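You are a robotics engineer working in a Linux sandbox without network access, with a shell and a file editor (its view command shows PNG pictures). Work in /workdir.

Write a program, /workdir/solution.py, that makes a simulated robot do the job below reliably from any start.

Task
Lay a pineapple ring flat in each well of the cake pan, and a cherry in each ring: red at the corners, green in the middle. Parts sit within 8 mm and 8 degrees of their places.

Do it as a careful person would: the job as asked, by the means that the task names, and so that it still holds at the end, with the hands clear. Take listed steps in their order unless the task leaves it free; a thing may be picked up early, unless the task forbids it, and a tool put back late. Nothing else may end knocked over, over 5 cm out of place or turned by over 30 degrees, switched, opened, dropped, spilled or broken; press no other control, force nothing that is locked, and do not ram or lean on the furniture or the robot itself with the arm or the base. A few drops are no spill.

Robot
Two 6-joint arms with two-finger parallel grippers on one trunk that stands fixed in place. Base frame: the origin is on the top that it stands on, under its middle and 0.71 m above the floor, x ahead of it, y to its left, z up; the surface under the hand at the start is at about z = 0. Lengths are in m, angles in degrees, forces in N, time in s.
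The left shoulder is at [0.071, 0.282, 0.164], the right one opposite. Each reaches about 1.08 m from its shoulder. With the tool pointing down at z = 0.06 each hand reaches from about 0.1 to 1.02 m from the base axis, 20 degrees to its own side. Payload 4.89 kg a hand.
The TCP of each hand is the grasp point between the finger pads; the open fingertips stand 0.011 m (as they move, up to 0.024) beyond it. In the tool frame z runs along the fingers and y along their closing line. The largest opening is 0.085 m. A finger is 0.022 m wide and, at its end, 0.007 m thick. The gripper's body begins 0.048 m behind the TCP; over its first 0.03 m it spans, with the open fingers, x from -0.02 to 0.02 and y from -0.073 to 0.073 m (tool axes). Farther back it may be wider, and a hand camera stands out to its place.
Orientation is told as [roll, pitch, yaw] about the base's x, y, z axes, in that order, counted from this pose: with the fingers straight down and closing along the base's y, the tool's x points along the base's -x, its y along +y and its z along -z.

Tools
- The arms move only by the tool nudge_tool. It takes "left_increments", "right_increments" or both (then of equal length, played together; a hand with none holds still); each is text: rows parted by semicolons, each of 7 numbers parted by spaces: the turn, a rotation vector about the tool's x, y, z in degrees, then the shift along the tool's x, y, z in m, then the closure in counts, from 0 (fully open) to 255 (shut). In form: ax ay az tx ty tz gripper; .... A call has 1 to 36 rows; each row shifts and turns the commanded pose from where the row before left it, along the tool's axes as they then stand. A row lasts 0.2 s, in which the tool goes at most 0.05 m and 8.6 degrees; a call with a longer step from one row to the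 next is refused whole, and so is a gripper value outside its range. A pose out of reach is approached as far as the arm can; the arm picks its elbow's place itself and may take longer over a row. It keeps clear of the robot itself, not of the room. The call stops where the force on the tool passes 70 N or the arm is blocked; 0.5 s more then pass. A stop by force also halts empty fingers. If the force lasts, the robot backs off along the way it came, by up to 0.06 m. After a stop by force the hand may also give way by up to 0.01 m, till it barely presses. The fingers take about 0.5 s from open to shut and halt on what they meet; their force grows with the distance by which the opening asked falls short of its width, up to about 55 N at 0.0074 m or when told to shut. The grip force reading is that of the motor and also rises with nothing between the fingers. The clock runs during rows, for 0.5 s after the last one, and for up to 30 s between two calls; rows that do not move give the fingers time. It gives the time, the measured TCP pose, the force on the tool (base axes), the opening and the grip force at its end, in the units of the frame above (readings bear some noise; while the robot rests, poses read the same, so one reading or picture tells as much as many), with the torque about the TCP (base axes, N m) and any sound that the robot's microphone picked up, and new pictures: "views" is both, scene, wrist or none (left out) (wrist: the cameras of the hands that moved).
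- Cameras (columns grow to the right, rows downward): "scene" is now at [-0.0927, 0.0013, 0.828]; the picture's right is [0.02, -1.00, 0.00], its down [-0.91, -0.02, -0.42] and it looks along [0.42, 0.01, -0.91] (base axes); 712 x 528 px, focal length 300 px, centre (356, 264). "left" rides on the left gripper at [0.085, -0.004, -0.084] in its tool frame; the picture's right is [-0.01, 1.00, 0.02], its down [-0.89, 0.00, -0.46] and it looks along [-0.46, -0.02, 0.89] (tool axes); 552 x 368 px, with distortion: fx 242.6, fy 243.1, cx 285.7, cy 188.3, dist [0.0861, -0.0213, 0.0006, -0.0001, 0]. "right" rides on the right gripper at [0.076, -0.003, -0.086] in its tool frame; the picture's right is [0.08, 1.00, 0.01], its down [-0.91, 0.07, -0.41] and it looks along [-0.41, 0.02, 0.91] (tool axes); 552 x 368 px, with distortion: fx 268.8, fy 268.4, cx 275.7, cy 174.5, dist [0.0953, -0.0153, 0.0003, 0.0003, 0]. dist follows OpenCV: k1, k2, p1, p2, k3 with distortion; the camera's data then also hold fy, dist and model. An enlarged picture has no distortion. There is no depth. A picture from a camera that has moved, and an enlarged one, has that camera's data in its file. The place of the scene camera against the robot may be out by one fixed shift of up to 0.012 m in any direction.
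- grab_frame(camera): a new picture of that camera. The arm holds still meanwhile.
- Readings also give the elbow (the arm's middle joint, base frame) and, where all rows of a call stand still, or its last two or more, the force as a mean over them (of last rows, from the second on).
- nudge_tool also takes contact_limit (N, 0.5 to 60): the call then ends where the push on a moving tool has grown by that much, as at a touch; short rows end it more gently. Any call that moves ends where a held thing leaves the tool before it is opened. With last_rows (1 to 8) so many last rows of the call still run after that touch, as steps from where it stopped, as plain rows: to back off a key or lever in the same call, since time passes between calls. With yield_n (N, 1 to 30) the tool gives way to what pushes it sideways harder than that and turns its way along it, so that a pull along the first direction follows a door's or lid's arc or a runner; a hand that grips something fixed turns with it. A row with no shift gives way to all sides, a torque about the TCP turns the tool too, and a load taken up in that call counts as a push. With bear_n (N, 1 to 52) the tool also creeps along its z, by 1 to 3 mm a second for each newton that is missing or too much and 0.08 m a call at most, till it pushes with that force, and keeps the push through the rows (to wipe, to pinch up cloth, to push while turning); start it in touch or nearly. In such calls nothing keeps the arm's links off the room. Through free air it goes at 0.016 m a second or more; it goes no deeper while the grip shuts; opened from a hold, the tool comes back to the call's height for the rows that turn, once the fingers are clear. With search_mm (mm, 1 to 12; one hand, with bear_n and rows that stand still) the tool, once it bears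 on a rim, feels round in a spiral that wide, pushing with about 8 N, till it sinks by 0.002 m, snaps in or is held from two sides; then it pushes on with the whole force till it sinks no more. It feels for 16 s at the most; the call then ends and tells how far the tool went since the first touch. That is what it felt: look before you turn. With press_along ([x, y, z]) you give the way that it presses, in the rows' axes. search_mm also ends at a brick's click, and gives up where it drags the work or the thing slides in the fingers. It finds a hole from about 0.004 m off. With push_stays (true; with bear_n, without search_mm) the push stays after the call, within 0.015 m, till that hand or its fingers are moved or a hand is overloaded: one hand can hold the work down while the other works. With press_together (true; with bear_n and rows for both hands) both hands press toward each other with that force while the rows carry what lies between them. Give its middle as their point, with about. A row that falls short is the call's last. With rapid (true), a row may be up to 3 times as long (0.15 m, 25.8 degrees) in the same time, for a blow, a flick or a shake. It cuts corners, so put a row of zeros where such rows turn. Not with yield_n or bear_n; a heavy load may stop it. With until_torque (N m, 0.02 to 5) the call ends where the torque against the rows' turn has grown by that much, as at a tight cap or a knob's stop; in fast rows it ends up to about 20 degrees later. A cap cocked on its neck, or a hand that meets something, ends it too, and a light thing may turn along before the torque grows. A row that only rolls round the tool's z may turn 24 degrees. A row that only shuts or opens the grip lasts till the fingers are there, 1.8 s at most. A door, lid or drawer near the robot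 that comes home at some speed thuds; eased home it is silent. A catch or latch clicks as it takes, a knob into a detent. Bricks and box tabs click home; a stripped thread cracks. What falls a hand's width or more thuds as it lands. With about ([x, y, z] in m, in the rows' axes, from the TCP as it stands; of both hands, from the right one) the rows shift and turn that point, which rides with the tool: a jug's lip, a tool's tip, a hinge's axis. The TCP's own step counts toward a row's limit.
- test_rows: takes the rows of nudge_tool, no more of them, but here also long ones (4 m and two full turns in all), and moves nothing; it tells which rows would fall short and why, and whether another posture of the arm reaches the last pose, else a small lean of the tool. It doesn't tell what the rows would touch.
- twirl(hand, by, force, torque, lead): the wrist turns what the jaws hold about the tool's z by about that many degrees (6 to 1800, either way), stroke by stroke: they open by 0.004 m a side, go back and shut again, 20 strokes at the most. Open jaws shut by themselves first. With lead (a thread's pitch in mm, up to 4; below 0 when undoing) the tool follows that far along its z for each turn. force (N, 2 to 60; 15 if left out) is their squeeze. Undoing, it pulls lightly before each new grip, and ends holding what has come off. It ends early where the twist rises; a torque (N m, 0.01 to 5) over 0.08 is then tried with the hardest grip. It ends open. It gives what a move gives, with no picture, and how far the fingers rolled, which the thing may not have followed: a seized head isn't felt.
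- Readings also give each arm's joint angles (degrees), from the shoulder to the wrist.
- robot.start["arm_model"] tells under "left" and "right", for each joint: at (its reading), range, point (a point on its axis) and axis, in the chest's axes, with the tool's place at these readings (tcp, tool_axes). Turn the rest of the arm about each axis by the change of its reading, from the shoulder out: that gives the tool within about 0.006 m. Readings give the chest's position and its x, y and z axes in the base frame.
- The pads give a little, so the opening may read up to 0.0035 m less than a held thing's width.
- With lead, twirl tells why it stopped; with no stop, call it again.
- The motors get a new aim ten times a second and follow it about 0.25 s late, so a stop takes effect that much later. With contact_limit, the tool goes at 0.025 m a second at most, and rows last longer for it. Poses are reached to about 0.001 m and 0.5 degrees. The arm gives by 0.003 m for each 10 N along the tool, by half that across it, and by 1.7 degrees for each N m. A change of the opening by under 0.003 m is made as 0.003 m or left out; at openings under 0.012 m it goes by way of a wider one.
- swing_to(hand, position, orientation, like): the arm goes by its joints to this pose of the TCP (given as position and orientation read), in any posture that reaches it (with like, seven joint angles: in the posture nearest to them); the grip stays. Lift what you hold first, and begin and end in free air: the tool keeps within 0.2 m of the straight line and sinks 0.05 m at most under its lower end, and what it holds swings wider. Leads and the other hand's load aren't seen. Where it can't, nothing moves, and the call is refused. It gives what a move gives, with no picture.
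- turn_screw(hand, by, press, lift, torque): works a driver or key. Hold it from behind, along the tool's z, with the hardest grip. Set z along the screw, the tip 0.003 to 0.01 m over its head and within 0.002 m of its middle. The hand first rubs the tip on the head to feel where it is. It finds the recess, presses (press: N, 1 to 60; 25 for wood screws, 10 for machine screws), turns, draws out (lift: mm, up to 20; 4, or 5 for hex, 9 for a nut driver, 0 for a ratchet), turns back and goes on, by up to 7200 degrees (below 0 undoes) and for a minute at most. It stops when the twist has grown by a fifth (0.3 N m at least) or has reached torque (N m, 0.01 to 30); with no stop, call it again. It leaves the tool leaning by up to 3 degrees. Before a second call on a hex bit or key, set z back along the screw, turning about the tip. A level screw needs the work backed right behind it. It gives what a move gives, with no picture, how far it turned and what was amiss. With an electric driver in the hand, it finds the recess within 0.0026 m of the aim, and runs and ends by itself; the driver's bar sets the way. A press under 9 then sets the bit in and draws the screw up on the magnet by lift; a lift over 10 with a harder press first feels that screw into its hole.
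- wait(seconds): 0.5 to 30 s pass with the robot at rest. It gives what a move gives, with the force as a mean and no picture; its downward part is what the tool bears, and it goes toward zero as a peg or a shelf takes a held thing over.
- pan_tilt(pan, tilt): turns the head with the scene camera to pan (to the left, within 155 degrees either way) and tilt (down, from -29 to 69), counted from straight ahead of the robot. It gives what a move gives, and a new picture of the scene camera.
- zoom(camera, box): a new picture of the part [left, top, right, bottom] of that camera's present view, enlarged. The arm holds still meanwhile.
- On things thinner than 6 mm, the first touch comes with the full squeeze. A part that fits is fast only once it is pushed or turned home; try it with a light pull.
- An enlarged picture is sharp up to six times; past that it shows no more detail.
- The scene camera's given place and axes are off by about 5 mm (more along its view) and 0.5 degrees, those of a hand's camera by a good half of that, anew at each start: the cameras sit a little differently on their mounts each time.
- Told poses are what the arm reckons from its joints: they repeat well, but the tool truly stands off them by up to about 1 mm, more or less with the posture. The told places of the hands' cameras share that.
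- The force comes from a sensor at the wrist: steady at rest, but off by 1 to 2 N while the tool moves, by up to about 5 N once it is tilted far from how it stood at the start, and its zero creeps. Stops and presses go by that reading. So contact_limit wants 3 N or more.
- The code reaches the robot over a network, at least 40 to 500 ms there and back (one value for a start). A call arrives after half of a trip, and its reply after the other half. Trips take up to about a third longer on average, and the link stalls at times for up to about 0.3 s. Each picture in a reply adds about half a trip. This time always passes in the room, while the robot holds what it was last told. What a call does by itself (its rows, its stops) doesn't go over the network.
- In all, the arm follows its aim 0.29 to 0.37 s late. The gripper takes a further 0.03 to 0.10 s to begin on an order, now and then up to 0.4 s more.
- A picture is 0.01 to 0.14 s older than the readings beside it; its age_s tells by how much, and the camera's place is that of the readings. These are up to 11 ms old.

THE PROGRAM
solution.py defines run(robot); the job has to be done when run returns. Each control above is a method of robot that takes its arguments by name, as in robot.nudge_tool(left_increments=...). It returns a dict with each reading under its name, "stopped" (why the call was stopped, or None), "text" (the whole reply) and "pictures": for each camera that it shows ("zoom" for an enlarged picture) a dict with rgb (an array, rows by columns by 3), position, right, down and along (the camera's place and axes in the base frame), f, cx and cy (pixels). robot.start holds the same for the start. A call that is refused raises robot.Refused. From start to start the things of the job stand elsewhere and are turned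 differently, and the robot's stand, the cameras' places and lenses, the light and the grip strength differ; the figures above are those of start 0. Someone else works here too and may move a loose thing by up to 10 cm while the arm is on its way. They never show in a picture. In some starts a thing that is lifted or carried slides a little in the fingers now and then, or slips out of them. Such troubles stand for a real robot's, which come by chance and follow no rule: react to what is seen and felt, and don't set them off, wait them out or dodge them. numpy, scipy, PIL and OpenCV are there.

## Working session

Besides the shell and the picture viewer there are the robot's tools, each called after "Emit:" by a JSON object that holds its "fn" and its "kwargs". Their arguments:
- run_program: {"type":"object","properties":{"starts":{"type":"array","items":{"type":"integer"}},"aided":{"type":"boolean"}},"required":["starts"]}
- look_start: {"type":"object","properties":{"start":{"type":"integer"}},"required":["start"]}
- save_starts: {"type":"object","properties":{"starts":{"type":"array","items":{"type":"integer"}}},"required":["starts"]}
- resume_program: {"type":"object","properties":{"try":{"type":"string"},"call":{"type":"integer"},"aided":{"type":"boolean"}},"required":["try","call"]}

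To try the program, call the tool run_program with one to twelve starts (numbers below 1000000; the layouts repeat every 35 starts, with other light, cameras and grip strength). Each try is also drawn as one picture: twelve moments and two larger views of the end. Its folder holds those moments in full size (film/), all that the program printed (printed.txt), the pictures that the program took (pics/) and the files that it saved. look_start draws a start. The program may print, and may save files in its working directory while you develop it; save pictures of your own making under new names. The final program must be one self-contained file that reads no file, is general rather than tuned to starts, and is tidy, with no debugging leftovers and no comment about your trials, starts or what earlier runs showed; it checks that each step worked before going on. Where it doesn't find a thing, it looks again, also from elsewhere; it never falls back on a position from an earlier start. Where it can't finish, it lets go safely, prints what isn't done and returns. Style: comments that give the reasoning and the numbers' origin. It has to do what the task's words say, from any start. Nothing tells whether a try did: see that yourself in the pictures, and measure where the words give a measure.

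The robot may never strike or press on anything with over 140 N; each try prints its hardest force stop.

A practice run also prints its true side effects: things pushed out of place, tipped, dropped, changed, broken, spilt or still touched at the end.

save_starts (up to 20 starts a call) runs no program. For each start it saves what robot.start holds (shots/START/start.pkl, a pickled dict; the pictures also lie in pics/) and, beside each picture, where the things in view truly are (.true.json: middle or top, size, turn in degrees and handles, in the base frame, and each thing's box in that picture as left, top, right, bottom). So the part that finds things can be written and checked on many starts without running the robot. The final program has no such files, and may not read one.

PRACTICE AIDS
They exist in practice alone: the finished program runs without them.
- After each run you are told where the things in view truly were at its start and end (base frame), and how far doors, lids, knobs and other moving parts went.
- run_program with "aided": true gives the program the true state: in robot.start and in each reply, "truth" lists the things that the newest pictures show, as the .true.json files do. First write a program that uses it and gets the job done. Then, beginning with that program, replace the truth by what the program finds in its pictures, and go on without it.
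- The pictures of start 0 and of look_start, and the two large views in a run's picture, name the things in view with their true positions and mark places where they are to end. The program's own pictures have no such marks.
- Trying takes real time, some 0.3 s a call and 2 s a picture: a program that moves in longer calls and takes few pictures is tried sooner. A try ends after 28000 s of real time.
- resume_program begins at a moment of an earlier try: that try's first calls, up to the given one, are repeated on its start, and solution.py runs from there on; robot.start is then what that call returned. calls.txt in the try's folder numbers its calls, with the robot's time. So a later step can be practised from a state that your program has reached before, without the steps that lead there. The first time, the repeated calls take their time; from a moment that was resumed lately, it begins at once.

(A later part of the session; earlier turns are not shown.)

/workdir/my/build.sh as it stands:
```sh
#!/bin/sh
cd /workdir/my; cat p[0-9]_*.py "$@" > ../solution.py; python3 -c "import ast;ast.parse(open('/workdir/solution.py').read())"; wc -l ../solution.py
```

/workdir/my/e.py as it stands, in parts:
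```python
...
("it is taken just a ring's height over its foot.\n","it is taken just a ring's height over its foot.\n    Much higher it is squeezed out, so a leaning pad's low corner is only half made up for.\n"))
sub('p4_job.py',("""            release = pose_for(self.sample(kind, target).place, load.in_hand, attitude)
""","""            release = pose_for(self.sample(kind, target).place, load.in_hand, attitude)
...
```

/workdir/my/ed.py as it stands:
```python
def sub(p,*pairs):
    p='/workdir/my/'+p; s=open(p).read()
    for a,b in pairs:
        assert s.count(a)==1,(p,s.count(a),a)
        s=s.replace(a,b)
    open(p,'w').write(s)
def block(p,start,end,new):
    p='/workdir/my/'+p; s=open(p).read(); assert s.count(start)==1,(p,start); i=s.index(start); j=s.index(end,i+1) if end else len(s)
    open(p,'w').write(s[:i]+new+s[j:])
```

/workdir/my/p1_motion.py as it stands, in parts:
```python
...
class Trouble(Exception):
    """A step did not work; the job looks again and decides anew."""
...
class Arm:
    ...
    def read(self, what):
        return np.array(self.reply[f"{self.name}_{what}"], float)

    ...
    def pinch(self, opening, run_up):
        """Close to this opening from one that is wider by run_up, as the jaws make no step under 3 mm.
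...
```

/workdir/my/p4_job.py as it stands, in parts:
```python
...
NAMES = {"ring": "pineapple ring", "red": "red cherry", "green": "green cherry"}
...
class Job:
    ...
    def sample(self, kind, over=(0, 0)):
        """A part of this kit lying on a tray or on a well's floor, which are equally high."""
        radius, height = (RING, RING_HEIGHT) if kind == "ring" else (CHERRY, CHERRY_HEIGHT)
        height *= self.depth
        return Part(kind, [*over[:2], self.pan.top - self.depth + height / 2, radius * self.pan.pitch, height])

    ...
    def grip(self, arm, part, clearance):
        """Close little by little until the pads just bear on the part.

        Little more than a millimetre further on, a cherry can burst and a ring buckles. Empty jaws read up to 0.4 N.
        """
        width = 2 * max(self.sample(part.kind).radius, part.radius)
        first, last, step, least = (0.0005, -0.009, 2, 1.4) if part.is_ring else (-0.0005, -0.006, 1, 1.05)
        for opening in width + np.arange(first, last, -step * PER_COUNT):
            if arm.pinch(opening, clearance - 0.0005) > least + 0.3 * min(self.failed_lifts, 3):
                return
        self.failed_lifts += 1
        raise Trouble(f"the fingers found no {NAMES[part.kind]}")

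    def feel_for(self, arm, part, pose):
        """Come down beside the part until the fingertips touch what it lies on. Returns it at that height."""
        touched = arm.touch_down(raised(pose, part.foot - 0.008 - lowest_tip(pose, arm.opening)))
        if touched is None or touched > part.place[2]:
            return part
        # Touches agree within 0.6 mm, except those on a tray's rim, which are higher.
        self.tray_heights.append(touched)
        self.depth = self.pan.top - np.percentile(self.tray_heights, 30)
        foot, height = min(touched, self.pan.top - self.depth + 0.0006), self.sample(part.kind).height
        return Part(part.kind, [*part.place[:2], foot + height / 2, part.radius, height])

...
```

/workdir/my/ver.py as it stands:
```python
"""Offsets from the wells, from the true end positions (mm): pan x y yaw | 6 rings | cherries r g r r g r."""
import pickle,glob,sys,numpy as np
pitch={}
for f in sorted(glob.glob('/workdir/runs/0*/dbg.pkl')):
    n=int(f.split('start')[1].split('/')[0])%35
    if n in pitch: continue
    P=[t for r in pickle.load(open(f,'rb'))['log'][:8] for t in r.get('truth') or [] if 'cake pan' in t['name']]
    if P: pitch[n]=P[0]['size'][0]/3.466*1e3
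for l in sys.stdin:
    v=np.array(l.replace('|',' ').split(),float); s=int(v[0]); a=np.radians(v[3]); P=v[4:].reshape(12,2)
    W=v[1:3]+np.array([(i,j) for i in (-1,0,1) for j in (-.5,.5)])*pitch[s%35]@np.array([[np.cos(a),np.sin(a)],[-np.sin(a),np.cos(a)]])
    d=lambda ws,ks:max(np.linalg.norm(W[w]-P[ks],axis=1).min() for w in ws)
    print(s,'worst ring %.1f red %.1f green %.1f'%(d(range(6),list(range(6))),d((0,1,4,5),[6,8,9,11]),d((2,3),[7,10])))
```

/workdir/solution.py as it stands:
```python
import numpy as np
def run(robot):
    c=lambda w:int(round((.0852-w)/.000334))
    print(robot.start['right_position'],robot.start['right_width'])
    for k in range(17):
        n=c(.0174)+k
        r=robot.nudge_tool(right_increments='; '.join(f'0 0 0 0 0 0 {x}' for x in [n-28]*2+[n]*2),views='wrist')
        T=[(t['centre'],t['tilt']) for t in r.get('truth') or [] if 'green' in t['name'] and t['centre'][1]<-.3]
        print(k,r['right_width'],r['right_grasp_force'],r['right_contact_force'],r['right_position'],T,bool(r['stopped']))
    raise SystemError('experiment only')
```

```bash
cd /workdir/my; ./build.sh; cat > gr2.py <<'E'
import glob,re,sys,numpy as np,collections
R=[]
for f in sorted(sum([glob.glob(f'/workdir/runs/{r}_*/dbg.txt') for r in sys.argv[1:]],[])):
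    top=None
    for l in open(f):
        m=re.search(r'pan \[\S+ \S+ (\S+)\] yaw\S+ pitch(\S+)',l)
        if m: top,pitch=float(m[1]),float(m[2])
        m=re.search(r'PLAN (\w+) well \d (\w).* lay \[([-\d.]+), ([-\d.]+)\] aside (\S+)',l)
        if m: kind,lean,aside=m[1],float(m[4]),round(float(m[5]))
        m=re.search(r'seen pic .* r([\d.]+) h([\d.]+)',l)
        if m: r,h=float(m[1]),float(m[2])
        m=re.search(r'touch ([-\d.]+) F.* depth (\S+)',l)
        if m and top: over=float(m[1])-(top-float(m[2]))
        m=re.search(r'settle miss \[\S+ \S+ (\S+)\]',l)
        if m: miss=float(m[1])
        m=re.search(r"  grip (\S+) (\S+) \[.*?\] (\[.*\])",l)
        if m and kind!='ring':
            P=[tuple(map(float,x.split(':'))) for x in eval(m[3])]
            R.append((len(P),lean,aside,over,miss,2*r-1e3*float(m[1]),h/(2*r),pitch,float(m[2]),f.split('/')[-2],P))
print(len(R),sorted(collections.Counter(x[0] for x in R).items()))
A=np.array([x[:9] for x in R if x[0]<17]); X=np.c_[np.ones(len(A)),A[:,1]==10,A[:,1]==20,A[:,1]>20,np.clip(A[:,3],-1,.6),A[:,4],A[:,6]-1,(A[:,7]-97)/10]
for j in (0,5):
    c=np.linalg.lstsq(X,A[:,j],rcond=None)[0]; print(np.round(c,2),np.std(A[:,j]-X@c))
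for x in R:
    if x[0]>=10: print(np.round(x[:9],2),x[9],' '.join('%.1f'%b for a,b in x[10]))
E
python3 gr2.py 023 026 027 028 030 031 032
```

```text
1431 ../solution.py
279 [(5, 18), (6, 40), (7, 56), (8, 54), (9, 66), (10, 26), (11, 12), (12, 4), (14, 1), (21, 2)]
[ 7.01  0.71  0.97  1.26  0.64  0.91 -7.55 -0.21] 1.5330606145524646
[ 1.32 -0.01 -0.13  0.11  0.35  0.24 -3.97 -0.08] 0.5758537707797352
[10.   10.   -7.   -0.1   0.2   2.6   0.98 84.1   1.7 ] 023_start142 0.0 0.0 0.1 0.2 0.1 0.6 0.0 0.1 0.0 1.7
[14.   10.   -7.    0.7  -0.3   4.6   0.98 84.1   9.6 ] 023_start142 0.1 0.1 0.0 0.0 0.0 0.0 0.2 0.4 0.1 0.5 0.3 0.9 0.4 9.6
[ 1.100e+01  4.000e+01 -1.200e+01  1.000e-01  2.000e-01  3.700e+00
  8.800e-01  1.015e+02  1.100e+00] 023_start167 0.1 0.0 0.1 0.1 0.1 0.1 0.0 0.0 0.0 0.1 1.1
[ 10.     0.     0.     0.4    0.7    1.9    0.92 101.4    3.2 ] 023_start168 0.1 0.1 0.1 0.0 0.2 0.1 0.5 0.2 0.0 3.2
[ 10.    40.   -12.     3.5   -0.2    2.7    0.98  92.9    1.3 ] 023_start169 0.0 0.1 0.1 0.0 0.0 0.0 0.1 0.1 0.1 1.3
[ 10.    20.   -10.    -0.1    0.5    1.7    0.92  92.9    1.4 ] 023_start169 0.0 0.0 0.0 0.2 0.0 0.0 0.1 0.0 0.0 1.4
[10.   0.   0.   0.1  0.1  2.3  0.9 92.9  2. ] 023_start169 0.0 0.1 0.0 0.0 0.2 0.0 0.1 0.7 0.1 2.0
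[ 10.   40.  -12.   -0.3   0.1   2.6   0.9  90.1   1.2] 023_start173 0.1 0.0 0.0 0.1 0.1 0.0 0.1 0.1 1.0 1.2
[10.   10.   -7.   -0.4   0.7   2.6   0.91 90.1   2.5 ] 023_start173 0.1 0.0 0.1 0.1 0.1 0.2 0.1 0.0 0.2 2.5
[ 10.    30.   -10.     0.2    0.2    2.2    0.94 106.4    1.2 ] 023_start174 0.1 0.0 0.0 0.1 0.0 0.0 0.0 0.1 0.1 1.2
[ 11.     0.     0.     0.     0.2    3.4    0.91 106.4    1.7 ] 023_start174 0.2 0.0 0.0 0.0 0.0 0.0 0.1 0.1 0.4 0.2 1.7
[12.   10.   -7.    2.3   0.2   2.6   0.85 94.1   1.2 ] 023_start3 0.0 0.1 0.0 0.1 0.0 0.1 0.0 0.1 0.4 0.0 0.1 1.2
[ 11.    20.   -10.    -0.8   -0.3    1.7    0.85  94.1    1.4 ] 023_start3 0.1 0.0 0.1 0.0 0.1 0.0 0.0 0.1 0.0 0.8 1.4
[ 11.    20.   -10.     2.8    0.2    2.1    0.86  94.1    1.3 ] 023_start3 0.1 0.1 0.0 0.0 0.0 0.1 0.1 0.1 0.3 0.4 1.3
[ 12.    30.   -10.    -0.5    0.     2.1    0.86  94.1    1.9 ] 023_start3 0.0 0.1 0.1 0.2 0.2 0.1 0.0 0.4 0.1 0.3 0.2 1.9
[10.    0.    0.    0.    0.2   2.3   0.94 97.2   1.8 ] 026_start0 0.2 0.0 0.0 0.1 0.0 0.1 0.1 0.7 1.0 1.8
[10.    0.    0.    0.1   0.2   2.1   0.94 97.2   2.3 ] 026_start0 0.1 0.1 0.1 0.1 0.1 0.1 0.0 0.7 0.9 2.3
[10.   10.   -7.    0.2   0.7   2.1   0.94 97.2   2.4 ] 026_start0 0.0 0.1 0.0 0.0 0.1 0.1 0.0 1.0 0.2 2.4
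[10.   10.   -7.    1.5  -0.1   1.6   0.95 97.2   2.  ] 026_start0 0.0 0.1 0.1 0.1 0.1 0.1 0.8 0.4 0.1 2.0
[ 10.    30.   -10.     0.3   -0.3    2.     0.93 106.9    3.5 ] 026_start161 0.1 0.8 0.1 0.0 0.1 0.0 0.7 0.0 0.2 3.5
[ 11.    30.   -10.     2.9    0.     1.6    0.95 100.3    1.1 ] 026_start19 0.1 0.1 0.1 0.2 0.1 0.0 0.2 0.1 0.3 0.3 1.1
[ 1.000e+01  0.000e+00  0.000e+00  1.000e-01 -3.000e-01  2.600e+00
  9.300e-01  1.034e+02  2.300e+00] 026_start82 0.1 0.1 0.0 0.0 0.1 0.2 0.3 0.4 0.1 2.3
[12.   10.   -7.    0.3  -0.1   2.5   0.93 89.2   1.8 ] 027_start145 0.0 0.1 0.0 0.1 0.0 0.0 0.1 0.0 0.7 0.3 0.9 1.8
[11.    0.    0.    0.5   0.2   2.5   0.93 89.2   2.  ] 027_start145 0.1 0.1 0.1 0.0 0.1 0.1 0.1 0.4 0.0 0.9 2.0
[10.   10.   -7.    0.4  -0.3   1.4   0.95 89.2   1.4 ] 027_start145 0.1 0.0 0.1 0.1 0.0 0.0 0.5 0.3 0.9 1.4
[10.   20.   -9.    0.4  -0.4   1.7   0.98 89.2   1.1 ] 027_start145 0.0 0.1 0.0 0.1 0.1 0.0 0.1 0.2 0.0 1.1
[ 10.     0.     0.    -0.4    0.     2.2    0.93 109.9    2.  ] 027_start162 0.0 0.0 0.0 0.1 0.1 0.1 0.1 1.0 0.9 2.0
[ 10.     0.     0.    -0.2    0.4    2.2    0.93 109.9    2.6 ] 027_start162 0.0 0.1 0.0 0.0 0.1 0.0 0.0 0.1 0.2 2.6
[ 1.000e+01  0.000e+00  0.000e+00  1.000e-01 -3.000e-01  2.200e+00
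  9.300e-01  1.099e+02  1.600e+00] 027_start162 0.0 0.1 0.0 0.0 0.1 0.1 0.1 0.5 0.6 1.6
[11.    0.    0.    3.8  -0.2   2.6   0.92 95.6   1.6 ] 027_start172 0.0 0.0 0.1 0.0 0.0 0.1 0.0 0.3 0.3 0.0 1.6
[10.    0.    0.   -0.1   0.3   2.5   0.92 95.6   2.5 ] 027_start172 0.1 0.1 0.0 0.1 0.0 0.1 0.1 0.8 0.3 2.5
[10.   10.   -7.    0.4  -0.5   2.1   0.95 97.4   3.8 ] 027_start35 0.3 0.1 0.1 0.9 0.0 0.1 0.1 0.3 0.9 3.8
[ 1.10e+01  0.00e+00  0.00e+00  0.00e+00 -1.00e-01  2.80e+00  9.20e-01
  1.04e+02  2.00e+00] 028_start12 0.0 0.1 0.1 0.0 0.0 0.0 0.1 0.0 0.3 0.7 2.0
[21.    0.    0.    0.6  -0.3  -0.4   0.95 89.2   2.9 ] 028_start5 0.0 0.1 0.0 0.1 0.0 0.1 0.1 0.1 0.1 0.0 0.1 0.1 0.1 0.0 0.1 0.5 0.1 0.0 0.5 1.2 2.9
[10.   10.   -7.   -0.   -0.2   1.7   0.94 88.8   5.  ] 028_start8 0.0 0.0 0.2 0.1 0.1 0.1 0.0 0.4 0.8 5.0
[ 1.000e+01  2.000e+01 -9.000e+00  2.000e-01 -1.000e-01  1.700e+00
  9.200e-01  1.017e+02  3.100e+00] 030_start1007 0.1 0.1 0.2 0.1 0.0 0.1 0.3 0.3 0.4 3.1
[ 11.   10.   -7.   -0.2  -0.2   2.3   0.9 101.7   4.3] 030_start1007 0.0 0.0 0.0 0.0 0.0 0.1 0.1 0.4 0.4 0.7 4.3
[ 1.000e+01  3.000e+01 -1.000e+01 -1.000e-01  2.000e-01  1.700e+00
  9.200e-01  1.017e+02  2.700e+00] 031_start1007 0.1 0.2 0.1 0.1 0.0 0.0 0.7 0.7 0.6 2.7
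[12.   10.   -7.    0.6  -0.4   2.8   0.93 89.3   1.5 ] 031_start145 0.2 0.0 0.1 0.0 0.1 0.1 0.0 0.2 0.1 0.4 0.5 1.5
[10.   20.   -9.    3.   -0.2   2.2   1.02 84.1   2.  ] 032_start142 0.0 0.0 0.0 0.0 0.1 0.0 0.1 0.3 0.1 2.0
[21.   20.   -9.    2.   -0.2   1.2   0.98 84.1   1.6 ] 032_start142 0.0 0.0 0.1 0.0 0.1 0.3 0.6 0.1 0.1 0.3 0.5 0.1 0.1 0.3 0.9 1.0 0.2 0.0 0.1 0.1 1.6
[ 11.     0.     0.     0.5    0.3    2.6    0.83 105.4    2.9 ] 032_start149 0.1 0.0 0.0 0.0 0.0 0.4 0.1 0.6 0.4 0.2 2.9
[ 1.100e+01  0.000e+00  0.000e+00  4.000e-01 -1.000e-01  2.200e+00
  8.400e-01  1.054e+02  3.600e+00] 032_start149 0.1 0.0 0.1 0.0 1.0 0.1 0.9 0.8 0.9 0.1 3.6
[1.100e+01 0.000e+00 0.000e+00 4.000e-01 1.000e-01 2.700e+00 9.300e-01
 1.036e+02 1.800e+00] 032_start152 0.1 0.1 0.1 0.1 0.1 0.1 0.1 0.0 0.6 0.6 1.8
[ 1.000e+01  0.000e+00  0.000e+00 -1.000e-01  4.000e-01  2.400e+00
  9.200e-01  1.054e+02  3.100e+00] 032_start156 0.0 0.0 0.1 0.1 0.0 0.1 0.0 0.0 0.1 3.1
```

```bash
cd /workdir/my; python3 - <<'E'
from ed import *
sub('p4_job.py',
('''        for opening in width + np.arange(first, last, -step * PER_COUNT):
            if arm.pinch(opening, clearance - 0.0005) > least + 0.3 * min(self.failed_lifts, 3):
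                return
        self.failed_lifts += 1
        raise Trouble(f"the fingers found no {NAMES[part.kind]}")
''','''        height = arm.read("position")[2]
        for opening in width + np.arange(first, last, -step * PER_COUNT):
            force = arm.pinch(opening, clearance - 0.0005)
            if not part.is_ring and arm.read("position")[2] > height + 0.0008:
                break  # the pads ride up its shoulder, and would only wedge it against the tray
            if force > least + 0.3 * min(self.failed_lifts, 3):
                return
        self.failed_lifts += 1
        raise Trouble(f"the fingers got no hold on a {NAMES[part.kind]}")
'''),
('''        self.depth = self.pan.top - np.percentile(self.tray_heights, 30)
        foot, height = min(touched, self.pan.top - self.depth + 0.0006), self.sample(part.kind).height
''','''        level = np.percentile(self.tray_heights, 30)
        self.depth = self.pan.top - level
        foot, height = (touched if touched < level + 0.0006 else level), self.sample(part.kind).height
'''))
E
./build.sh; awk 'length>120' p[0-9]_*.py; python3 -m pyflakes ../solution.py 2>&1 | head; md5sum ../solution.py; cp ../solution.py cand_034.py
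```

```text
1436 ../solution.py
python3.13: No module named pyflakes
f74b8c0a76e09a500f51bd6447c8f416  ../solution.py
```

Emit:
{"fn": "run_program", "kwargs": {"starts": [2100,2102,2103,2105,2108,2109,2112,2114,2116,2119,2122,2134]}}

```text
start 2100: the program ran to its end; ended at 792 s after 328 calls; force stops 0; side effects: none; picture: runs/034_start2100/film.png
truly, at the start (base frame, m): grey cake pan middle [0.281, 0.027, 0.016], turned -83.0 degrees; pineapple ring middle [0.216, 0.424, 0.01], turned 95.0 degrees; pineapple ring middle [0.224, 0.33, 0.01], turned 142.0 degrees; pineapple ring middle [0.3, 0.431, 0.01], turned -171.0 degrees; pineapple ring middle [0.308, 0.338, 0.01], turned -124.0 degrees; pineapple ring middle [0.383, 0.439, 0.01], turned -77.0 degrees; pineapple ring middle [0.392, 0.345, 0.01], turned -30.0 degrees; red cherry middle [0.284, -0.345, 0.013], turned -78.0 degrees; green cherry middle [0.239, -0.212, 0.013], turned -114.0 degrees; red cherry middle [0.28, -0.245, 0.013], turned -29.0 degrees; red cherry middle [0.323, -0.251, 0.013], turned 83.0 degrees; green cherry middle [0.208, -0.28, 0.013], turned 21.0 degrees; red cherry middle [0.234, -0.307, 0.013], turned -95.0 degrees; lid middle [0.542, 0.289, 0.1], turned 101.0 degrees; tea tin middle [0.542, 0.289, 0.052], turned 101.0 degrees; cake leaflet middle [0.566, -0.074, 0.124], turned -92.0 degrees
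truly, at the end (base frame, m): grey cake pan middle [0.281, 0.027, 0.016], turned -83.0 degrees; pineapple ring middle [0.318, 0.13, 0.01], turned 95.0 degrees; pineapple ring middle [0.234, 0.019, 0.01], turned 141.0 degrees; pineapple ring middle [0.22, 0.118, 0.01], turned -171.0 degrees; pineapple ring middle [0.342, -0.064, 0.01], turned -123.0 degrees; pineapple ring middle [0.33, 0.033, 0.01], turned -76.0 degrees; pineapple ring middle [0.246, -0.078, 0.01], turned -30.0 degrees; red cherry middle [0.246, -0.076, 0.013], turned -77.0 degrees; green cherry middle [0.33, 0.034, 0.013], turned -114.0 degrees; red cherry middle [0.317, 0.131, 0.013], turned -27.0 degrees; red cherry middle [0.221, 0.117, 0.013], turned 83.0 degrees; green cherry middle [0.233, 0.02, 0.013], turned 19.0 degrees; red cherry middle [0.343, -0.063, 0.013], turned -96.0 degrees
Looking again: the fingers got no hold on a red cherry
Done: each well holds its ring and its cherry.

start 2102: the program ran to its end; ended at 822 s after 321 calls; force stops 0; side effects: none; picture: runs/034_start2102/film.png
truly, at the start (base frame, m): grey cake pan middle [0.219, -0.085, 0.013], turned 48.0 degrees; pineapple ring middle [0.218, 0.288, 0.008], turned 76.0 degrees; pineapple ring middle [0.197, 0.207, 0.008], turned 123.0 degrees; pineapple ring middle [0.299, 0.267, 0.008], turned 170.0 degrees; pineapple ring middle [0.279, 0.187, 0.008], turned -143.0 degrees; pineapple ring middle [0.38, 0.246, 0.008], turned -96.0 degrees; pineapple ring middle [0.36, 0.166, 0.008], turned -49.0 degrees; red cherry middle [0.237, -0.312, 0.01], turned 117.0 degrees; green cherry middle [0.292, -0.41, 0.01], turned -125.0 degrees; red cherry middle [0.271, -0.383, 0.01], turned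 37.0 degrees; green cherry middle [0.303, -0.322, 0.01], turned -57.0 degrees; red cherry middle [0.332, -0.352, 0.01], turned 22.0 degrees; cake leaflet middle [0.507, -0.105, 0.126], turned -102.0 degrees; lid middle [0.372, -0.549, 0.087], turned -22.0 degrees; lid middle [0.614, 0.263, 0.093], turned 149.0 degrees; small steel tray middle [0.289, -0.345, 0.002], turned -123.0 degrees
truly, at the end (base frame, m): grey cake pan middle [0.22, -0.084, 0.013], turned 48.0 degrees; pineapple ring middle [0.189, -0.055, 0.008], turned 75.0 degrees; pineapple ring middle [0.134, -0.118, 0.008], turned 123.0 degrees; pineapple ring middle [0.308, -0.048, 0.008], turned 169.0 degrees; pineapple ring middle [0.195, -0.174, 0.008], turned -143.0 degrees; pineapple ring middle [0.246, 0.006, 0.008], turned -96.0 degrees; pineapple ring middle [0.251, -0.112, 0.008], turned -49.0 degrees; red cherry middle [0.309, -0.048, 0.01], turned 117.0 degrees; green cherry middle [0.252, -0.111, 0.01], turned -126.0 degrees; red cherry middle [0.246, 0.008, 0.01], turned 124.0 degrees; red cherry middle [0.133, -0.118, 0.01], turned 95.0 degrees; green cherry middle [0.188, -0.055, 0.01], turned -55.0 degrees; red cherry middle [0.196, -0.174, 0.01], turned 88.0 degrees
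Done: each well holds its ring and its cherry.

start 2103: the program ran to its end; ended at 796 s after 315 calls; force stops 0; side effects: none; picture: runs/034_start2103/film.png
truly, at the start (base frame, m): grey cake pan middle [0.243, -0.016, 0.005], turned -161.0 degrees; pineapple ring middle [0.066, 0.253, 0.001], turned 115.0 degrees; pineapple ring middle [0.103, 0.173, 0.001], turned 162.0 degrees; pineapple ring middle [0.141, 0.287, 0.001], turned -151.0 degrees; pineapple ring middle [0.178, 0.207, 0.001], turned -104.0 degrees; pineapple ring middle [0.216, 0.322, 0.001], turned -57.0 degrees; pineapple ring middle [0.253, 0.242, 0.001], turned -10.0 degrees; red cherry middle [0.277, -0.332, 0.003], turned 35.0 degrees; green cherry middle [0.203, -0.269, 0.003], turned 137.0 degrees; red cherry middle [0.306, -0.258, 0.003], turned -68.0 degrees; red cherry middle [0.339, -0.312, 0.003], turned 65.0 degrees; green cherry middle [0.226, -0.348, 0.003], turned 166.0 degrees; red cherry middle [0.244, -0.254, 0.003], turned -159.0 degrees; cake leaflet middle [0.495, 0.102, 0.125], turned -75.0 degrees; lid middle [0.406, 0.479, 0.093], turned -59.0 degrees; lid middle [0.333, -0.447, 0.093], turned 145.0 degrees
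truly, at the end (base frame, m): grey cake pan middle [0.243, -0.013, 0.005], turned -162.0 degrees; pineapple ring middle [0.32, 0.06, 0.0], turned 116.0 degrees; pineapple ring middle [0.167, -0.086, 0.0], turned 162.0 degrees; pineapple ring middle [0.139, 0.003, 0.0], turned -151.0 degrees; pineapple ring middle [0.348, -0.029, 0.0], turned -105.0 degrees; pineapple ring middle [0.228, 0.033, 0.0], turned -57.0 degrees; pineapple ring middle [0.26, -0.058, 0.0], turned -11.0 degrees; red cherry middle [0.167, -0.086, 0.003], turned 32.0 degrees; green cherry middle [0.228, 0.033, 0.003], turned 137.0 degrees; red cherry middle [0.14, 0.003, 0.003], turned -68.0 degrees; red cherry middle [0.348, -0.029, 0.003], turned 80.0 degrees; green cherry middle [0.259, -0.057, 0.003], turned 166.0 degrees; red cherry middle [0.319, 0.06, 0.003], turned -160.0 degrees
Done: each well holds its ring and its cherry.

start 2105: the program ran to its end; ended at 795 s after 354 calls; force stops 0; side effects: none; picture: runs/034_start2105/film.png
truly, at the start (base frame, m): grey cake pan middle [0.315, -0.008, 0.007], turned -129.0 degrees; pineapple ring middle [0.202, 0.338, 0.002], turned 93.0 degrees; pineapple ring middle [0.207, 0.246, 0.002], turned 140.0 degrees; pineapple ring middle [0.295, 0.343, 0.002], turned -173.0 degrees; pineapple ring middle [0.301, 0.252, 0.002], turned -126.0 degrees; pineapple ring middle [0.389, 0.348, 0.002], turned -79.0 degrees; pineapple ring middle [0.394, 0.257, 0.002], turned -32.0 degrees; red cherry middle [0.252, -0.337, 0.005], turned -140.0 degrees; green cherry middle [0.196, -0.275, 0.005], turned -179.0 degrees; red cherry middle [0.29, -0.307, 0.005], turned 115.0 degrees; red cherry middle [0.324, -0.329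, 0.005], turned 179.0 degrees; green cherry middle [0.32, -0.257, 0.005], turned 92.0 degrees; red cherry middle [0.246, -0.279, 0.005], turned 127.0 degrees; lid middle [0.558, 0.422, 0.08], turned -41.0 degrees; stoneware crock middle [0.434, -0.281, 0.044], turned 27.0 degrees; spice jar middle [0.558, 0.422, 0.039], turned -41.0 degrees
truly, at the end (base frame, m): grey cake pan middle [0.316, -0.008, 0.007], turned -129.0 degrees; pineapple ring middle [0.338, 0.09, 0.002], turned 76.0 degrees; pineapple ring middle [0.407, 0.034, 0.002], turned 139.0 degrees; pineapple ring middle [0.35, -0.036, 0.002], turned -172.0 degrees; pineapple ring middle [0.295, -0.106, 0.002], turned -125.0 degrees; pineapple ring middle [0.282, 0.02, 0.002], turned -78.0 degrees; pineapple ring middle [0.226, -0.05, 0.002], turned -33.0 degrees; red cherry middle [0.295, -0.106, 0.005], turned -143.0 degrees; green cherry middle [0.35, -0.036, 0.005], turned 178.0 degrees; red cherry middle [0.339, 0.09, 0.005], turned 116.0 degrees; red cherry middle [0.225, -0.049, 0.005], turned 176.0 degrees; green cherry middle [0.282, 0.02, 0.005], turned 90.0 degrees; red cherry middle [0.407, 0.035, 0.005], turned 127.0 degrees
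Looking again: the fingers got no hold on a green cherry
Done: each well holds its ring and its cherry.

start 2108: the program ran to its end; ended at 705 s after 319 calls; force stops 0; side effects: none; picture: runs/034_start2108/film.png
truly, at the start (base frame, m): grey cake pan middle [0.271, -0.123, 0.008], turned -98.0 degrees; pineapple ring middle [0.216, 0.276, 0.003], turned 68.0 degrees; pineapple ring middle [0.181, 0.192, 0.003], turned 115.0 degrees; pineapple ring middle [0.295, 0.243, 0.003], turned 162.0 degrees; pineapple ring middle [0.26, 0.159, 0.003], turned -151.0 degrees; pineapple ring middle [0.374, 0.21, 0.003], turned -104.0 degrees; pineapple ring middle [0.339, 0.127, 0.003], turned -57.0 degrees; red cherry middle [0.332, -0.394, 0.006], turned -33.0 degrees; green cherry middle [0.366, -0.471, 0.006], turned -58.0 degrees; red cherry middle [0.39, -0.416, 0.006], turned -31.0 degrees; lid middle [0.517, -0.493, 0.082], turned -81.0 degrees; cake leaflet middle [0.523, -0.053, 0.112], turned -95.0 degrees; spice jar middle [0.517, -0.493, 0.04], turned -81.0 degrees; small steel tray middle [0.319, -0.445, -0.003], turned -107.0 degrees
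truly, at the end (base frame, m): grey cake pan middle [0.271, -0.123, 0.008], turned -97.0 degrees; pineapple ring middle [0.239, -0.029, 0.003], turned 68.0 degrees; pineapple ring middle [0.317, -0.125, 0.003], turned 115.0 degrees; pineapple ring middle [0.326, -0.039, 0.003], turned 164.0 degrees; pineapple ring middle [0.215, -0.207, 0.003], turned -151.0 degrees; pineapple ring middle [0.225, -0.118, 0.003], turned -106.0 degrees; pineapple ring middle [0.303, -0.218, 0.003], turned -62.0 degrees; red cherry middle [0.327, -0.04, 0.006], turned -109.0 degrees; green cherry middle [0.225, -0.118, 0.006], turned -169.0 degrees; red cherry middle [0.303, -0.218, 0.006], turned 20.0 degrees; red cherry middle [0.239, -0.028, 0.006], turned -32.0 degrees; green cherry middle [0.317, -0.125, 0.006], turned -60.0 degrees; red cherry middle [0.215, -0.206, 0.006], turned -31.0 degrees
truly, parts that move: microwave time dial turns from 0 (shut) to 330 (open) degrees: 0 at the start, 0 to 0 on the way, 0 at the end; microwave stop button slides from 0 (shut) to 2 (open) mm: -0 at the start, -0 to -0 on the way, -0 at the end
Done: each well holds its ring and its cherry.

start 2109: the program ran to its end; ended at 915 s after 335 calls; force stops 0; side effects: none; picture: runs/034_start2109/film.png
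truly, at the start (base frame, m): grey cake pan middle [0.368, -0.003, 0.012], turned -94.0 degrees; pineapple ring middle [0.3, 0.406, 0.006], turned 167.0 degrees; pineapple ring middle [0.272, 0.314, 0.006], turned -146.0 degrees; pineapple ring middle [0.391, 0.378, 0.006], turned -99.0 degrees; pineapple ring middle [0.363, 0.286, 0.006], turned -52.0 degrees; red cherry middle [0.405, -0.329, 0.01], turned -173.0 degrees; green cherry middle [0.286, -0.281, 0.01], turned -66.0 degrees; red cherry middle [0.337, -0.344, 0.01], turned 20.0 degrees; red cherry middle [0.365, -0.373, 0.01], turned 177.0 degrees; green cherry middle [0.251, -0.306, 0.01], turned -145.0 degrees; red cherry middle [0.343, -0.309, 0.01], turned 171.0 degrees; lid middle [0.533, 0.306, 0.094], turned 122.0 degrees; spice jar middle [0.533, 0.306, 0.048], turned 122.0 degrees; cake leaflet middle [0.616, -0.012, 0.132], turned -92.0 degrees; tumbler middle [0.546, -0.317, 0.044], turned -69.0 degrees; small steel tray middle [0.33, -0.325, 0.0], turned -116.0 degrees
truly, at the end (base frame, m): grey cake pan middle [0.368, -0.003, 0.012], turned -94.0 degrees; pineapple ring middle [0.322, 0.106, 0.006], turned 74.0 degrees; pineapple ring middle [0.419, -0.007, 0.006], turned 75.0 degrees; pineapple ring middle [0.428, 0.1, 0.006], turned 167.0 degrees; pineapple ring middle [0.309, -0.105, 0.006], turned -143.0 degrees; pineapple ring middle [0.317, 0.0, 0.006], turned -100.0 degrees; pineapple ring middle [0.414, -0.113, 0.006], turned -53.0 degrees; red cherry middle [0.429, 0.101, 0.009], turned -171.0 degrees; green cherry middle [0.42, -0.006, 0.009], turned -72.0 degrees; red cherry middle [0.309, -0.104, 0.009], turned 20.0 degrees; red cherry middle [0.415, -0.113, 0.009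], turned 175.0 degrees; green cherry middle [0.317, 0.0, 0.009], turned -147.0 degrees; red cherry middle [0.321, 0.107, 0.009], turned 169.0 degrees
Looking again: the pan is not where it was
Done: each well holds its ring and its cherry.

start 2112: the program ran to its end; ended at 1211 s after 435 calls; force stops 0; side effects: none; picture: runs/034_start2112/film.png
truly, at the start (base frame, m): grey cake pan middle [0.31, 0.084, 0.01], turned -92.0 degrees; pineapple ring middle [0.245, 0.372, 0.003], turned 140.0 degrees; pineapple ring middle [0.339, 0.478, 0.003], turned -173.0 degrees; pineapple ring middle [0.345, 0.378, 0.003], turned -126.0 degrees; pineapple ring middle [0.44, 0.483, 0.003], turned -79.0 degrees; pineapple ring middle [0.446, 0.384, 0.003], turned -32.0 degrees; red cherry middle [0.281, -0.287, 0.007], turned -6.0 degrees; green cherry middle [0.414, -0.328, 0.007], turned 166.0 degrees; red cherry middle [0.323, -0.32, 0.007], turned 111.0 degrees; red cherry middle [0.355, -0.309, 0.007], turned -101.0 degrees; green cherry middle [0.419, -0.224, 0.007], turned -84.0 degrees; red cherry middle [0.362, -0.243, 0.007], turned 14.0 degrees; cake leaflet middle [0.569, 0.064, 0.124], turned -88.0 degrees; large steel tray middle [0.342, 0.428, -0.004], turned -87.0 degrees; small steel tray middle [0.356, -0.287, -0.004], turned -80.0 degrees
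truly, at the end (base frame, m): 
Looking again: the fingers got no hold on a red cherry
Looking again: a red cherry slipped out
Looking again: a green cherry is not where it was
Done: each well holds its ring and its cherry.

start 2114: the program ran to its end; ended at 690 s after 307 calls; force stops 0; side effects: none; picture: runs/034_start2114/film.png
truly, at the start (base frame, m): grey cake pan middle [0.29, -0.014, 0.012], turned 151.0 degrees; pineapple ring middle [0.185, 0.292, 0.007], turned 94.0 degrees; pineapple ring middle [0.192, 0.207, 0.007], turned 141.0 degrees; pineapple ring middle [0.274, 0.298, 0.007], turned -172.0 degrees; pineapple ring middle [0.281, 0.214, 0.007], turned -125.0 degrees; pineapple ring middle [0.364, 0.304, 0.007], turned -78.0 degrees; pineapple ring middle [0.37, 0.221, 0.007], turned -31.0 degrees; red cherry middle [0.342, -0.313, 0.009], turned -114.0 degrees; green cherry middle [0.282, -0.27, 0.009], turned -110.0 degrees; red cherry middle [0.294, -0.313, 0.009], turned 92.0 degrees; green cherry middle [0.384, -0.347, 0.009], turned 137.0 degrees; red cherry middle [0.355, -0.259, 0.009], turned 73.0 degrees; lid middle [0.555, -0.391, 0.085], turned 26.0 degrees; cake leaflet middle [0.584, -0.045, 0.127], turned -89.0 degrees; spice jar middle [0.555, -0.391, 0.043], turned 26.0 degrees; small steel tray middle [0.342, -0.308, 0.0], turned -109.0 degrees
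truly, at the end (base frame, m): grey cake pan middle [0.291, -0.014, 0.012], turned 151.0 degrees; pineapple ring middle [0.387, -0.016, 0.006], turned 93.0 degrees; pineapple ring middle [0.348, -0.094, 0.006], turned 141.0 degrees; pineapple ring middle [0.308, 0.024, 0.006], turned -172.0 degrees; pineapple ring middle [0.272, -0.052, 0.006], turned -124.0 degrees; pineapple ring middle [0.237, 0.065, 0.006], turned -78.0 degrees; pineapple ring middle [0.196, -0.009, 0.006], turned -23.0 degrees; red cherry middle [0.388, -0.016, 0.009], turned -114.0 degrees; green cherry middle [0.309, 0.025, 0.009], turned -105.0 degrees; red cherry middle [0.348, -0.093, 0.009], turned 93.0 degrees; red cherry middle [0.196, -0.009, 0.009], turned 108.0 degrees; green cherry middle [0.271, -0.051, 0.009], turned 136.0 degrees; red cherry middle [0.236, 0.066, 0.009], turned 72.0 degrees
Done: each well holds its ring and its cherry.

start 2116: the program ran to its end; ended at 752 s after 299 calls; force stops 0; side effects: none; picture: runs/034_start2116/film.png
truly, at the start (base frame, m): grey cake pan middle [0.382, 0.02, 0.017], turned -85.0 degrees; pineapple ring middle [0.213, 0.445, 0.011], turned 84.0 degrees; pineapple ring middle [0.203, 0.345, 0.011], turned 131.0 degrees; pineapple ring middle [0.31, 0.435, 0.011], turned 178.0 degrees; pineapple ring middle [0.3, 0.335, 0.011], turned -135.0 degrees; pineapple ring middle [0.407, 0.425, 0.011], turned -88.0 degrees; pineapple ring middle [0.396, 0.325, 0.011], turned -41.0 degrees; red cherry middle [0.341, -0.31, 0.014], turned 120.0 degrees; green cherry middle [0.281, -0.275, 0.014], turned 74.0 degrees; red cherry middle [0.301, -0.34, 0.014], turned 32.0 degrees; red cherry middle [0.406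, -0.314, 0.014], turned -175.0 degrees; green cherry middle [0.397, -0.263, 0.014], turned 169.0 degrees; red cherry middle [0.329, -0.268, 0.014], turned 159.0 degrees; cake leaflet middle [0.64, -0.012, 0.143], turned -83.0 degrees; lid middle [0.438, -0.512, 0.1], turned -99.0 degrees; small steel tray middle [0.355, -0.289, 0.004], turned -83.0 degrees
truly, at the end (base frame, m): grey cake pan middle [0.382, 0.02, 0.017], turned -85.0 degrees; pineapple ring middle [0.32, 0.12, 0.011], turned 85.0 degrees; pineapple ring middle [0.436, 0.024, 0.011], turned 71.0 degrees; pineapple ring middle [0.426, 0.13, 0.011], turned 178.0 degrees; pineapple ring middle [0.34, -0.091, 0.011], turned -135.0 degrees; pineapple ring middle [0.33, 0.014, 0.011], turned -88.0 degrees; pineapple ring middle [0.446, -0.081, 0.011], turned -41.0 degrees; red cherry middle [0.319, 0.121, 0.015], turned 121.0 degrees; green cherry middle [0.33, 0.014, 0.015], turned 75.0 degrees; red cherry middle [0.34, -0.091, 0.015], turned 33.0 degrees; red cherry middle [0.447, -0.08, 0.015], turned -177.0 degrees; green cherry middle [0.436, 0.025, 0.015], turned 170.0 degrees; red cherry middle [0.426, 0.131, 0.015], turned 159.0 degrees
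Done: each well holds its ring and its cherry.

start 2119: the program ran to its end; ended at 985 s after 397 calls; force stops 0; side effects: none; picture: runs/034_start2119/film.png
truly, at the start (base frame, m): grey cake pan middle [0.262, -0.075, 0.01], turned 160.0 degrees; pineapple ring middle [0.264, 0.291, 0.004], turned 95.0 degrees; pineapple ring middle [0.272, 0.198, 0.004], turned 142.0 degrees; pineapple ring middle [0.355, 0.299, 0.004], turned -171.0 degrees; pineapple ring middle [0.364, 0.206, 0.004], turned -124.0 degrees; pineapple ring middle [0.447, 0.306, 0.004], turned -77.0 degrees; pineapple ring middle [0.456, 0.214, 0.004], turned -30.0 degrees; green cherry middle [0.289, -0.455, 0.007], turned -43.0 degrees; red cherry middle [0.209, -0.471, 0.007], turned 95.0 degrees; red cherry middle [0.329, -0.43, 0.007], turned 67.0 degrees; red cherry middle [0.335, -0.373, 0.007], turned -123.0 degrees; cake leaflet middle [0.636, -0.117, 0.132], turned -92.0 degrees; tumbler middle [0.379, -0.602, 0.041], turned 9.0 degrees; large steel tray middle [0.36, 0.252, -0.003], turned -85.0 degrees; small steel tray middle [0.273, -0.418, -0.003], turned -72.0 degrees; lid middle [0.517, 0.441, 0.094], turned -165.0 degrees
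truly, at the end (base frame, m): grey cake pan middle [0.263, -0.072, 0.01], turned 160.0 degrees; pineapple ring middle [0.373, -0.06, 0.004], turned 94.0 degrees; pineapple ring middle [0.34, -0.155, 0.004], turned 143.0 degrees; pineapple ring middle [0.185, 0.011, 0.004], turned -171.0 degrees; pineapple ring middle [0.153, -0.088, 0.004], turned -123.0 degrees; pineapple ring middle [0.278, -0.024, 0.004], turned -77.0 degrees; pineapple ring middle [0.246, -0.12, 0.004], turned -30.0 degrees; red cherry middle [0.152, -0.087, 0.008], turned -160.0 degrees; green cherry middle [0.246, -0.119, 0.008], turned -43.0 degrees; red cherry middle [0.339, -0.155, 0.008], turned 124.0 degrees; red cherry middle [0.374, -0.059, 0.008], turned 66.0 degrees; green cherry middle [0.278, -0.024, 0.008], turned 179.0 degrees; red cherry middle [0.184, 0.011, 0.008], turned -123.0 degrees
Looking again: the pan is not where it was
Looking again: a red cherry is not where it was
Done: each well holds its ring and its cherry.

start 2122: the program ran to its end; ended at 803 s after 326 calls; force stops 0; side effects: none; picture: runs/034_start2122/film.png
truly, at the start (base frame, m): grey cake pan middle [0.359, 0.033, 0.017], turned 83.0 degrees; pineapple ring middle [0.253, 0.359, 0.011], turned 145.0 degrees; pineapple ring middle [0.343, 0.476, 0.011], turned -168.0 degrees; pineapple ring middle [0.359, 0.375, 0.011], turned -121.0 degrees; pineapple ring middle [0.449, 0.491, 0.011], turned -74.0 degrees; pineapple ring middle [0.464, 0.391, 0.011], turned -27.0 degrees; red cherry middle [0.453, -0.27, 0.014], turned -66.0 degrees; green cherry middle [0.399, -0.257, 0.014], turned 71.0 degrees; red cherry middle [0.328, -0.355, 0.014], turned 48.0 degrees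; red cherry middle [0.445, -0.335, 0.014], turned 81.0 degrees; green cherry middle [0.33, -0.276, 0.014], turned -50.0 degrees; red cherry middle [0.411, -0.31, 0.014], turned 178.0 degrees; lid middle [0.641, -0.333, 0.114], turned 94.0 degrees; tea tin middle [0.641, -0.333, 0.06], turned 94.0 degrees; cake leaflet middle [0.659, 0.125, 0.134], turned -80.0 degrees; small steel tray middle [0.403, -0.299, 0.003], turned -89.0 degrees
truly, at the end (base frame, m): grey cake pan middle [0.359, 0.033, 0.017], turned 83.0 degrees; pineapple ring middle [0.306, 0.04, 0.011], turned 98.0 degrees; pineapple ring middle [0.399, -0.082, 0.011], turned 146.0 degrees; pineapple ring middle [0.427, 0.135, 0.011], turned 178.0 degrees; pineapple ring middle [0.291, -0.069, 0.011], turned -120.0 degrees; pineapple ring middle [0.319, 0.149, 0.011], turned -58.0 degrees; pineapple ring middle [0.413, 0.026, 0.011], turned -27.0 degrees; red cherry middle [0.318, 0.148, 0.014], turned -68.0 degrees; green cherry middle [0.305, 0.039, 0.014], turned 69.0 degrees; red cherry middle [0.399, -0.083, 0.014], turned 48.0 degrees; red cherry middle [0.291, -0.07, 0.014], turned 80.0 degrees; green cherry middle [0.413, 0.025, 0.014], turned -50.0 degrees; red cherry middle [0.427, 0.135, 0.014], turned 177.0 degrees
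Looking again: the fingers got no hold on a red cherry
Done: each well holds its ring and its cherry.

start 2134: the program ran to its end; ended at 768 s after 304 calls; force stops 0; side effects: none; picture: runs/034_start2134/film.png
truly, at the start (base frame, m): grey cake pan middle [0.271, 0.044, 0.012], turned -38.0 degrees; pineapple ring middle [0.292, 0.437, 0.005], turned 90.0 degrees; pineapple ring middle [0.293, 0.344, 0.005], turned 137.0 degrees; pineapple ring middle [0.388, 0.437, 0.005], turned -176.0 degrees; pineapple ring middle [0.388, 0.345, 0.005], turned -129.0 degrees; pineapple ring middle [0.483, 0.438, 0.005], turned -82.0 degrees; pineapple ring middle [0.484, 0.345, 0.005], turned -35.0 degrees; red cherry middle [0.302, -0.244, 0.009], turned -170.0 degrees; green cherry middle [0.366, -0.317, 0.009], turned 6.0 degrees; red cherry middle [0.277, -0.343, 0.009], turned 30.0 degrees; red cherry middle [0.415, -0.337, 0.009], turned -18.0 degrees; green cherry middle [0.363, -0.282, 0.009], turned 165.0 degrees; red cherry middle [0.427, -0.3, 0.009], turned 56.0 degrees; cake leaflet middle [0.638, 0.004, 0.137], turned -90.0 degrees; large steel tray middle [0.388, 0.391, -0.002], turned -90.0 degrees; tumbler middle [0.639, 0.52, 0.042], turned -41.0 degrees
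truly, at the end (base frame, m): grey cake pan middle [0.271, 0.044, 0.012], turned -38.0 degrees; pineapple ring middle [0.153, 0.067, 0.006], turned 90.0 degrees; pineapple ring middle [0.323, -0.065, 0.006], turned 137.0 degrees; pineapple ring middle [0.305, 0.086, 0.006], turned -175.0 degrees; pineapple ring middle [0.238, 0.001, 0.006], turned -129.0 degrees; pineapple ring middle [0.221, 0.15, 0.006], turned -81.0 degrees; pineapple ring middle [0.388, 0.02, 0.006], turned -34.0 degrees; red cherry middle [0.221, 0.152, 0.009], turned -169.0 degrees; green cherry middle [0.239, 0.002, 0.009], turned -10.0 degrees; red cherry middle [0.324, -0.065, 0.009], turned 29.0 degrees; red cherry middle [0.389, 0.02, 0.009], turned -20.0 degrees; green cherry middle [0.306, 0.087, 0.009], turned 168.0 degrees; red cherry middle [0.154, 0.068, 0.009], turned 42.0 degrees
Done: each well holds its ring and its cherry.
```

```bash
cd /workdir/my; md5sum ../solution.py; python3 ver.py <<'E'
2100 281 27 -83 | 318 130 234 19 220 118 342 -64 330 33 246 -78 | 246 -76 330 34 317 131 221 117 233 20 343 -63
2102 220 -84 48 | 189 -55 134 -118 308 -48 195 -174 246 6 251 -112 | 309 -48 252 -111 246 8 133 -118 188 -55 196 -174
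2103 243 -13 -162 | 320 60 167 -86 139 3 348 -29 228 33 260 -58 | 167 -86 228 33 140 3 348 -29 259 -57 319 60
2105 316 -8 -129 | 338 90 407 34 350 -36 295 -106 282 20 226 -50 | 295 -106 350 -36 339 90 225 -49 282 20 407 35
2108 271 -123 -97 | 239 -29 317 -125 326 -39 215 -207 225 -118 303 -218 | 327 -40 225 -118 303 -218 239 -28 317 -125 215 -206
2109 368 -3 -94 | 322 106 419 -7 428 100 309 -105 317 0 414 -113 | 429 101 420 -6 309 -104 415 -113 317 0 321 107
2114 291 -14 151 | 387 -16 348 -94 308 24 272 -52 237 65 196 -9 | 388 -16 309 25 348 -93 196 -9 271 -51 236 66
2116 382 20 -85 | 320 120 436 24 426 130 340 -91 330 14 446 -81 | 319 121 330 14 340 -91 447 -80 436 25 426 131
2119 263 -72 160 | 373 -60 340 -155 185 11 153 -88 278 -24 246 -120 | 152 -87 246 -119 339 -155 374 -59 278 -24 184 11
2122 359 33 83 | 306 40 399 -82 427 135 291 -69 319 149 413 26 | 318 148 305 39 399 -83 291 -70 413 25 427 135
2134 271 44 -38 | 153 67 323 -65 305 86 238 1 221 150 388 20 | 221 152 239 2 324 -65 389 20 306 87 154 68
E
cat un.py; ls ../runs/034_start2112/pics/*.png | wc -l; ls ../runs/034_start2112/film
```

```text
f74b8c0a76e09a500f51bd6447c8f416  ../solution.py
2100 worst ring 3.2 red 2.1 green 1.4
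2102 worst ring 2.0 red 2.6 green 1.4
2103 worst ring 2.5 red 1.4 green 1.6
2105 worst ring 1.2 red 2.0 green 0.5
2108 worst ring 4.0 red 2.3 green 4.0
2109 worst ring 1.9 red 3.2 green 1.5
2114 worst ring 4.0 red 2.4 green 3.2
2116 worst ring 2.7 red 3.5 green 1.7
2119 worst ring 3.3 red 3.3 green 2.4
2122 worst ring 1.6 red 1.8 green 1.4
2134 worst ring 2.1 red 2.7 green 2.6
"""Crops round a place in all wrist pictures of an unaided run that show it from near."""
from lib import *
import json
d=sys.argv[1]; P=np.array(eval(sys.argv[2]))/1e3; lo,hi=eval(sys.argv[3]); ims=[]
for f in sorted(glob.glob(f'/workdir/runs/{d}/pics/*.png')):
    n=int(f.split('/')[-1][:3])
    if 'scene' in f or not lo<=n<=hi: continue
    J=json.load(open(f[:-4]+'.json')); J=J.get('camera',J) if isinstance(J.get('camera'),dict) else J
    v=View(dict(J,position=np.array(J['position']),rgb=cv2.imread(f)[...,::-1].copy()))
    if v.shows(v.project(P)) and np.linalg.norm(v.position-P)<.33:
        g=level_grid(*near(P,.055),.0007); im=v.colours(v.project(np.dstack([g,np.full(g.shape[:2],P[2])]))).astype(np.uint8)
        c=len(g)//2; cv2.drawMarker(im,(c,c),(0,255,255),0,8,1); ims.append(label(im,f.split('/')[-1][:5]))
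print(len(ims)); grid(ims[:40],10)
175
00_0s.png
01_50s.png
02_91s.png
03_137s.png
04_193s.png
05_276s.png
06_387s.png
07_551s.png
08_757s.png
09_885s.png
10_1044s.png
11_1211s.png
```

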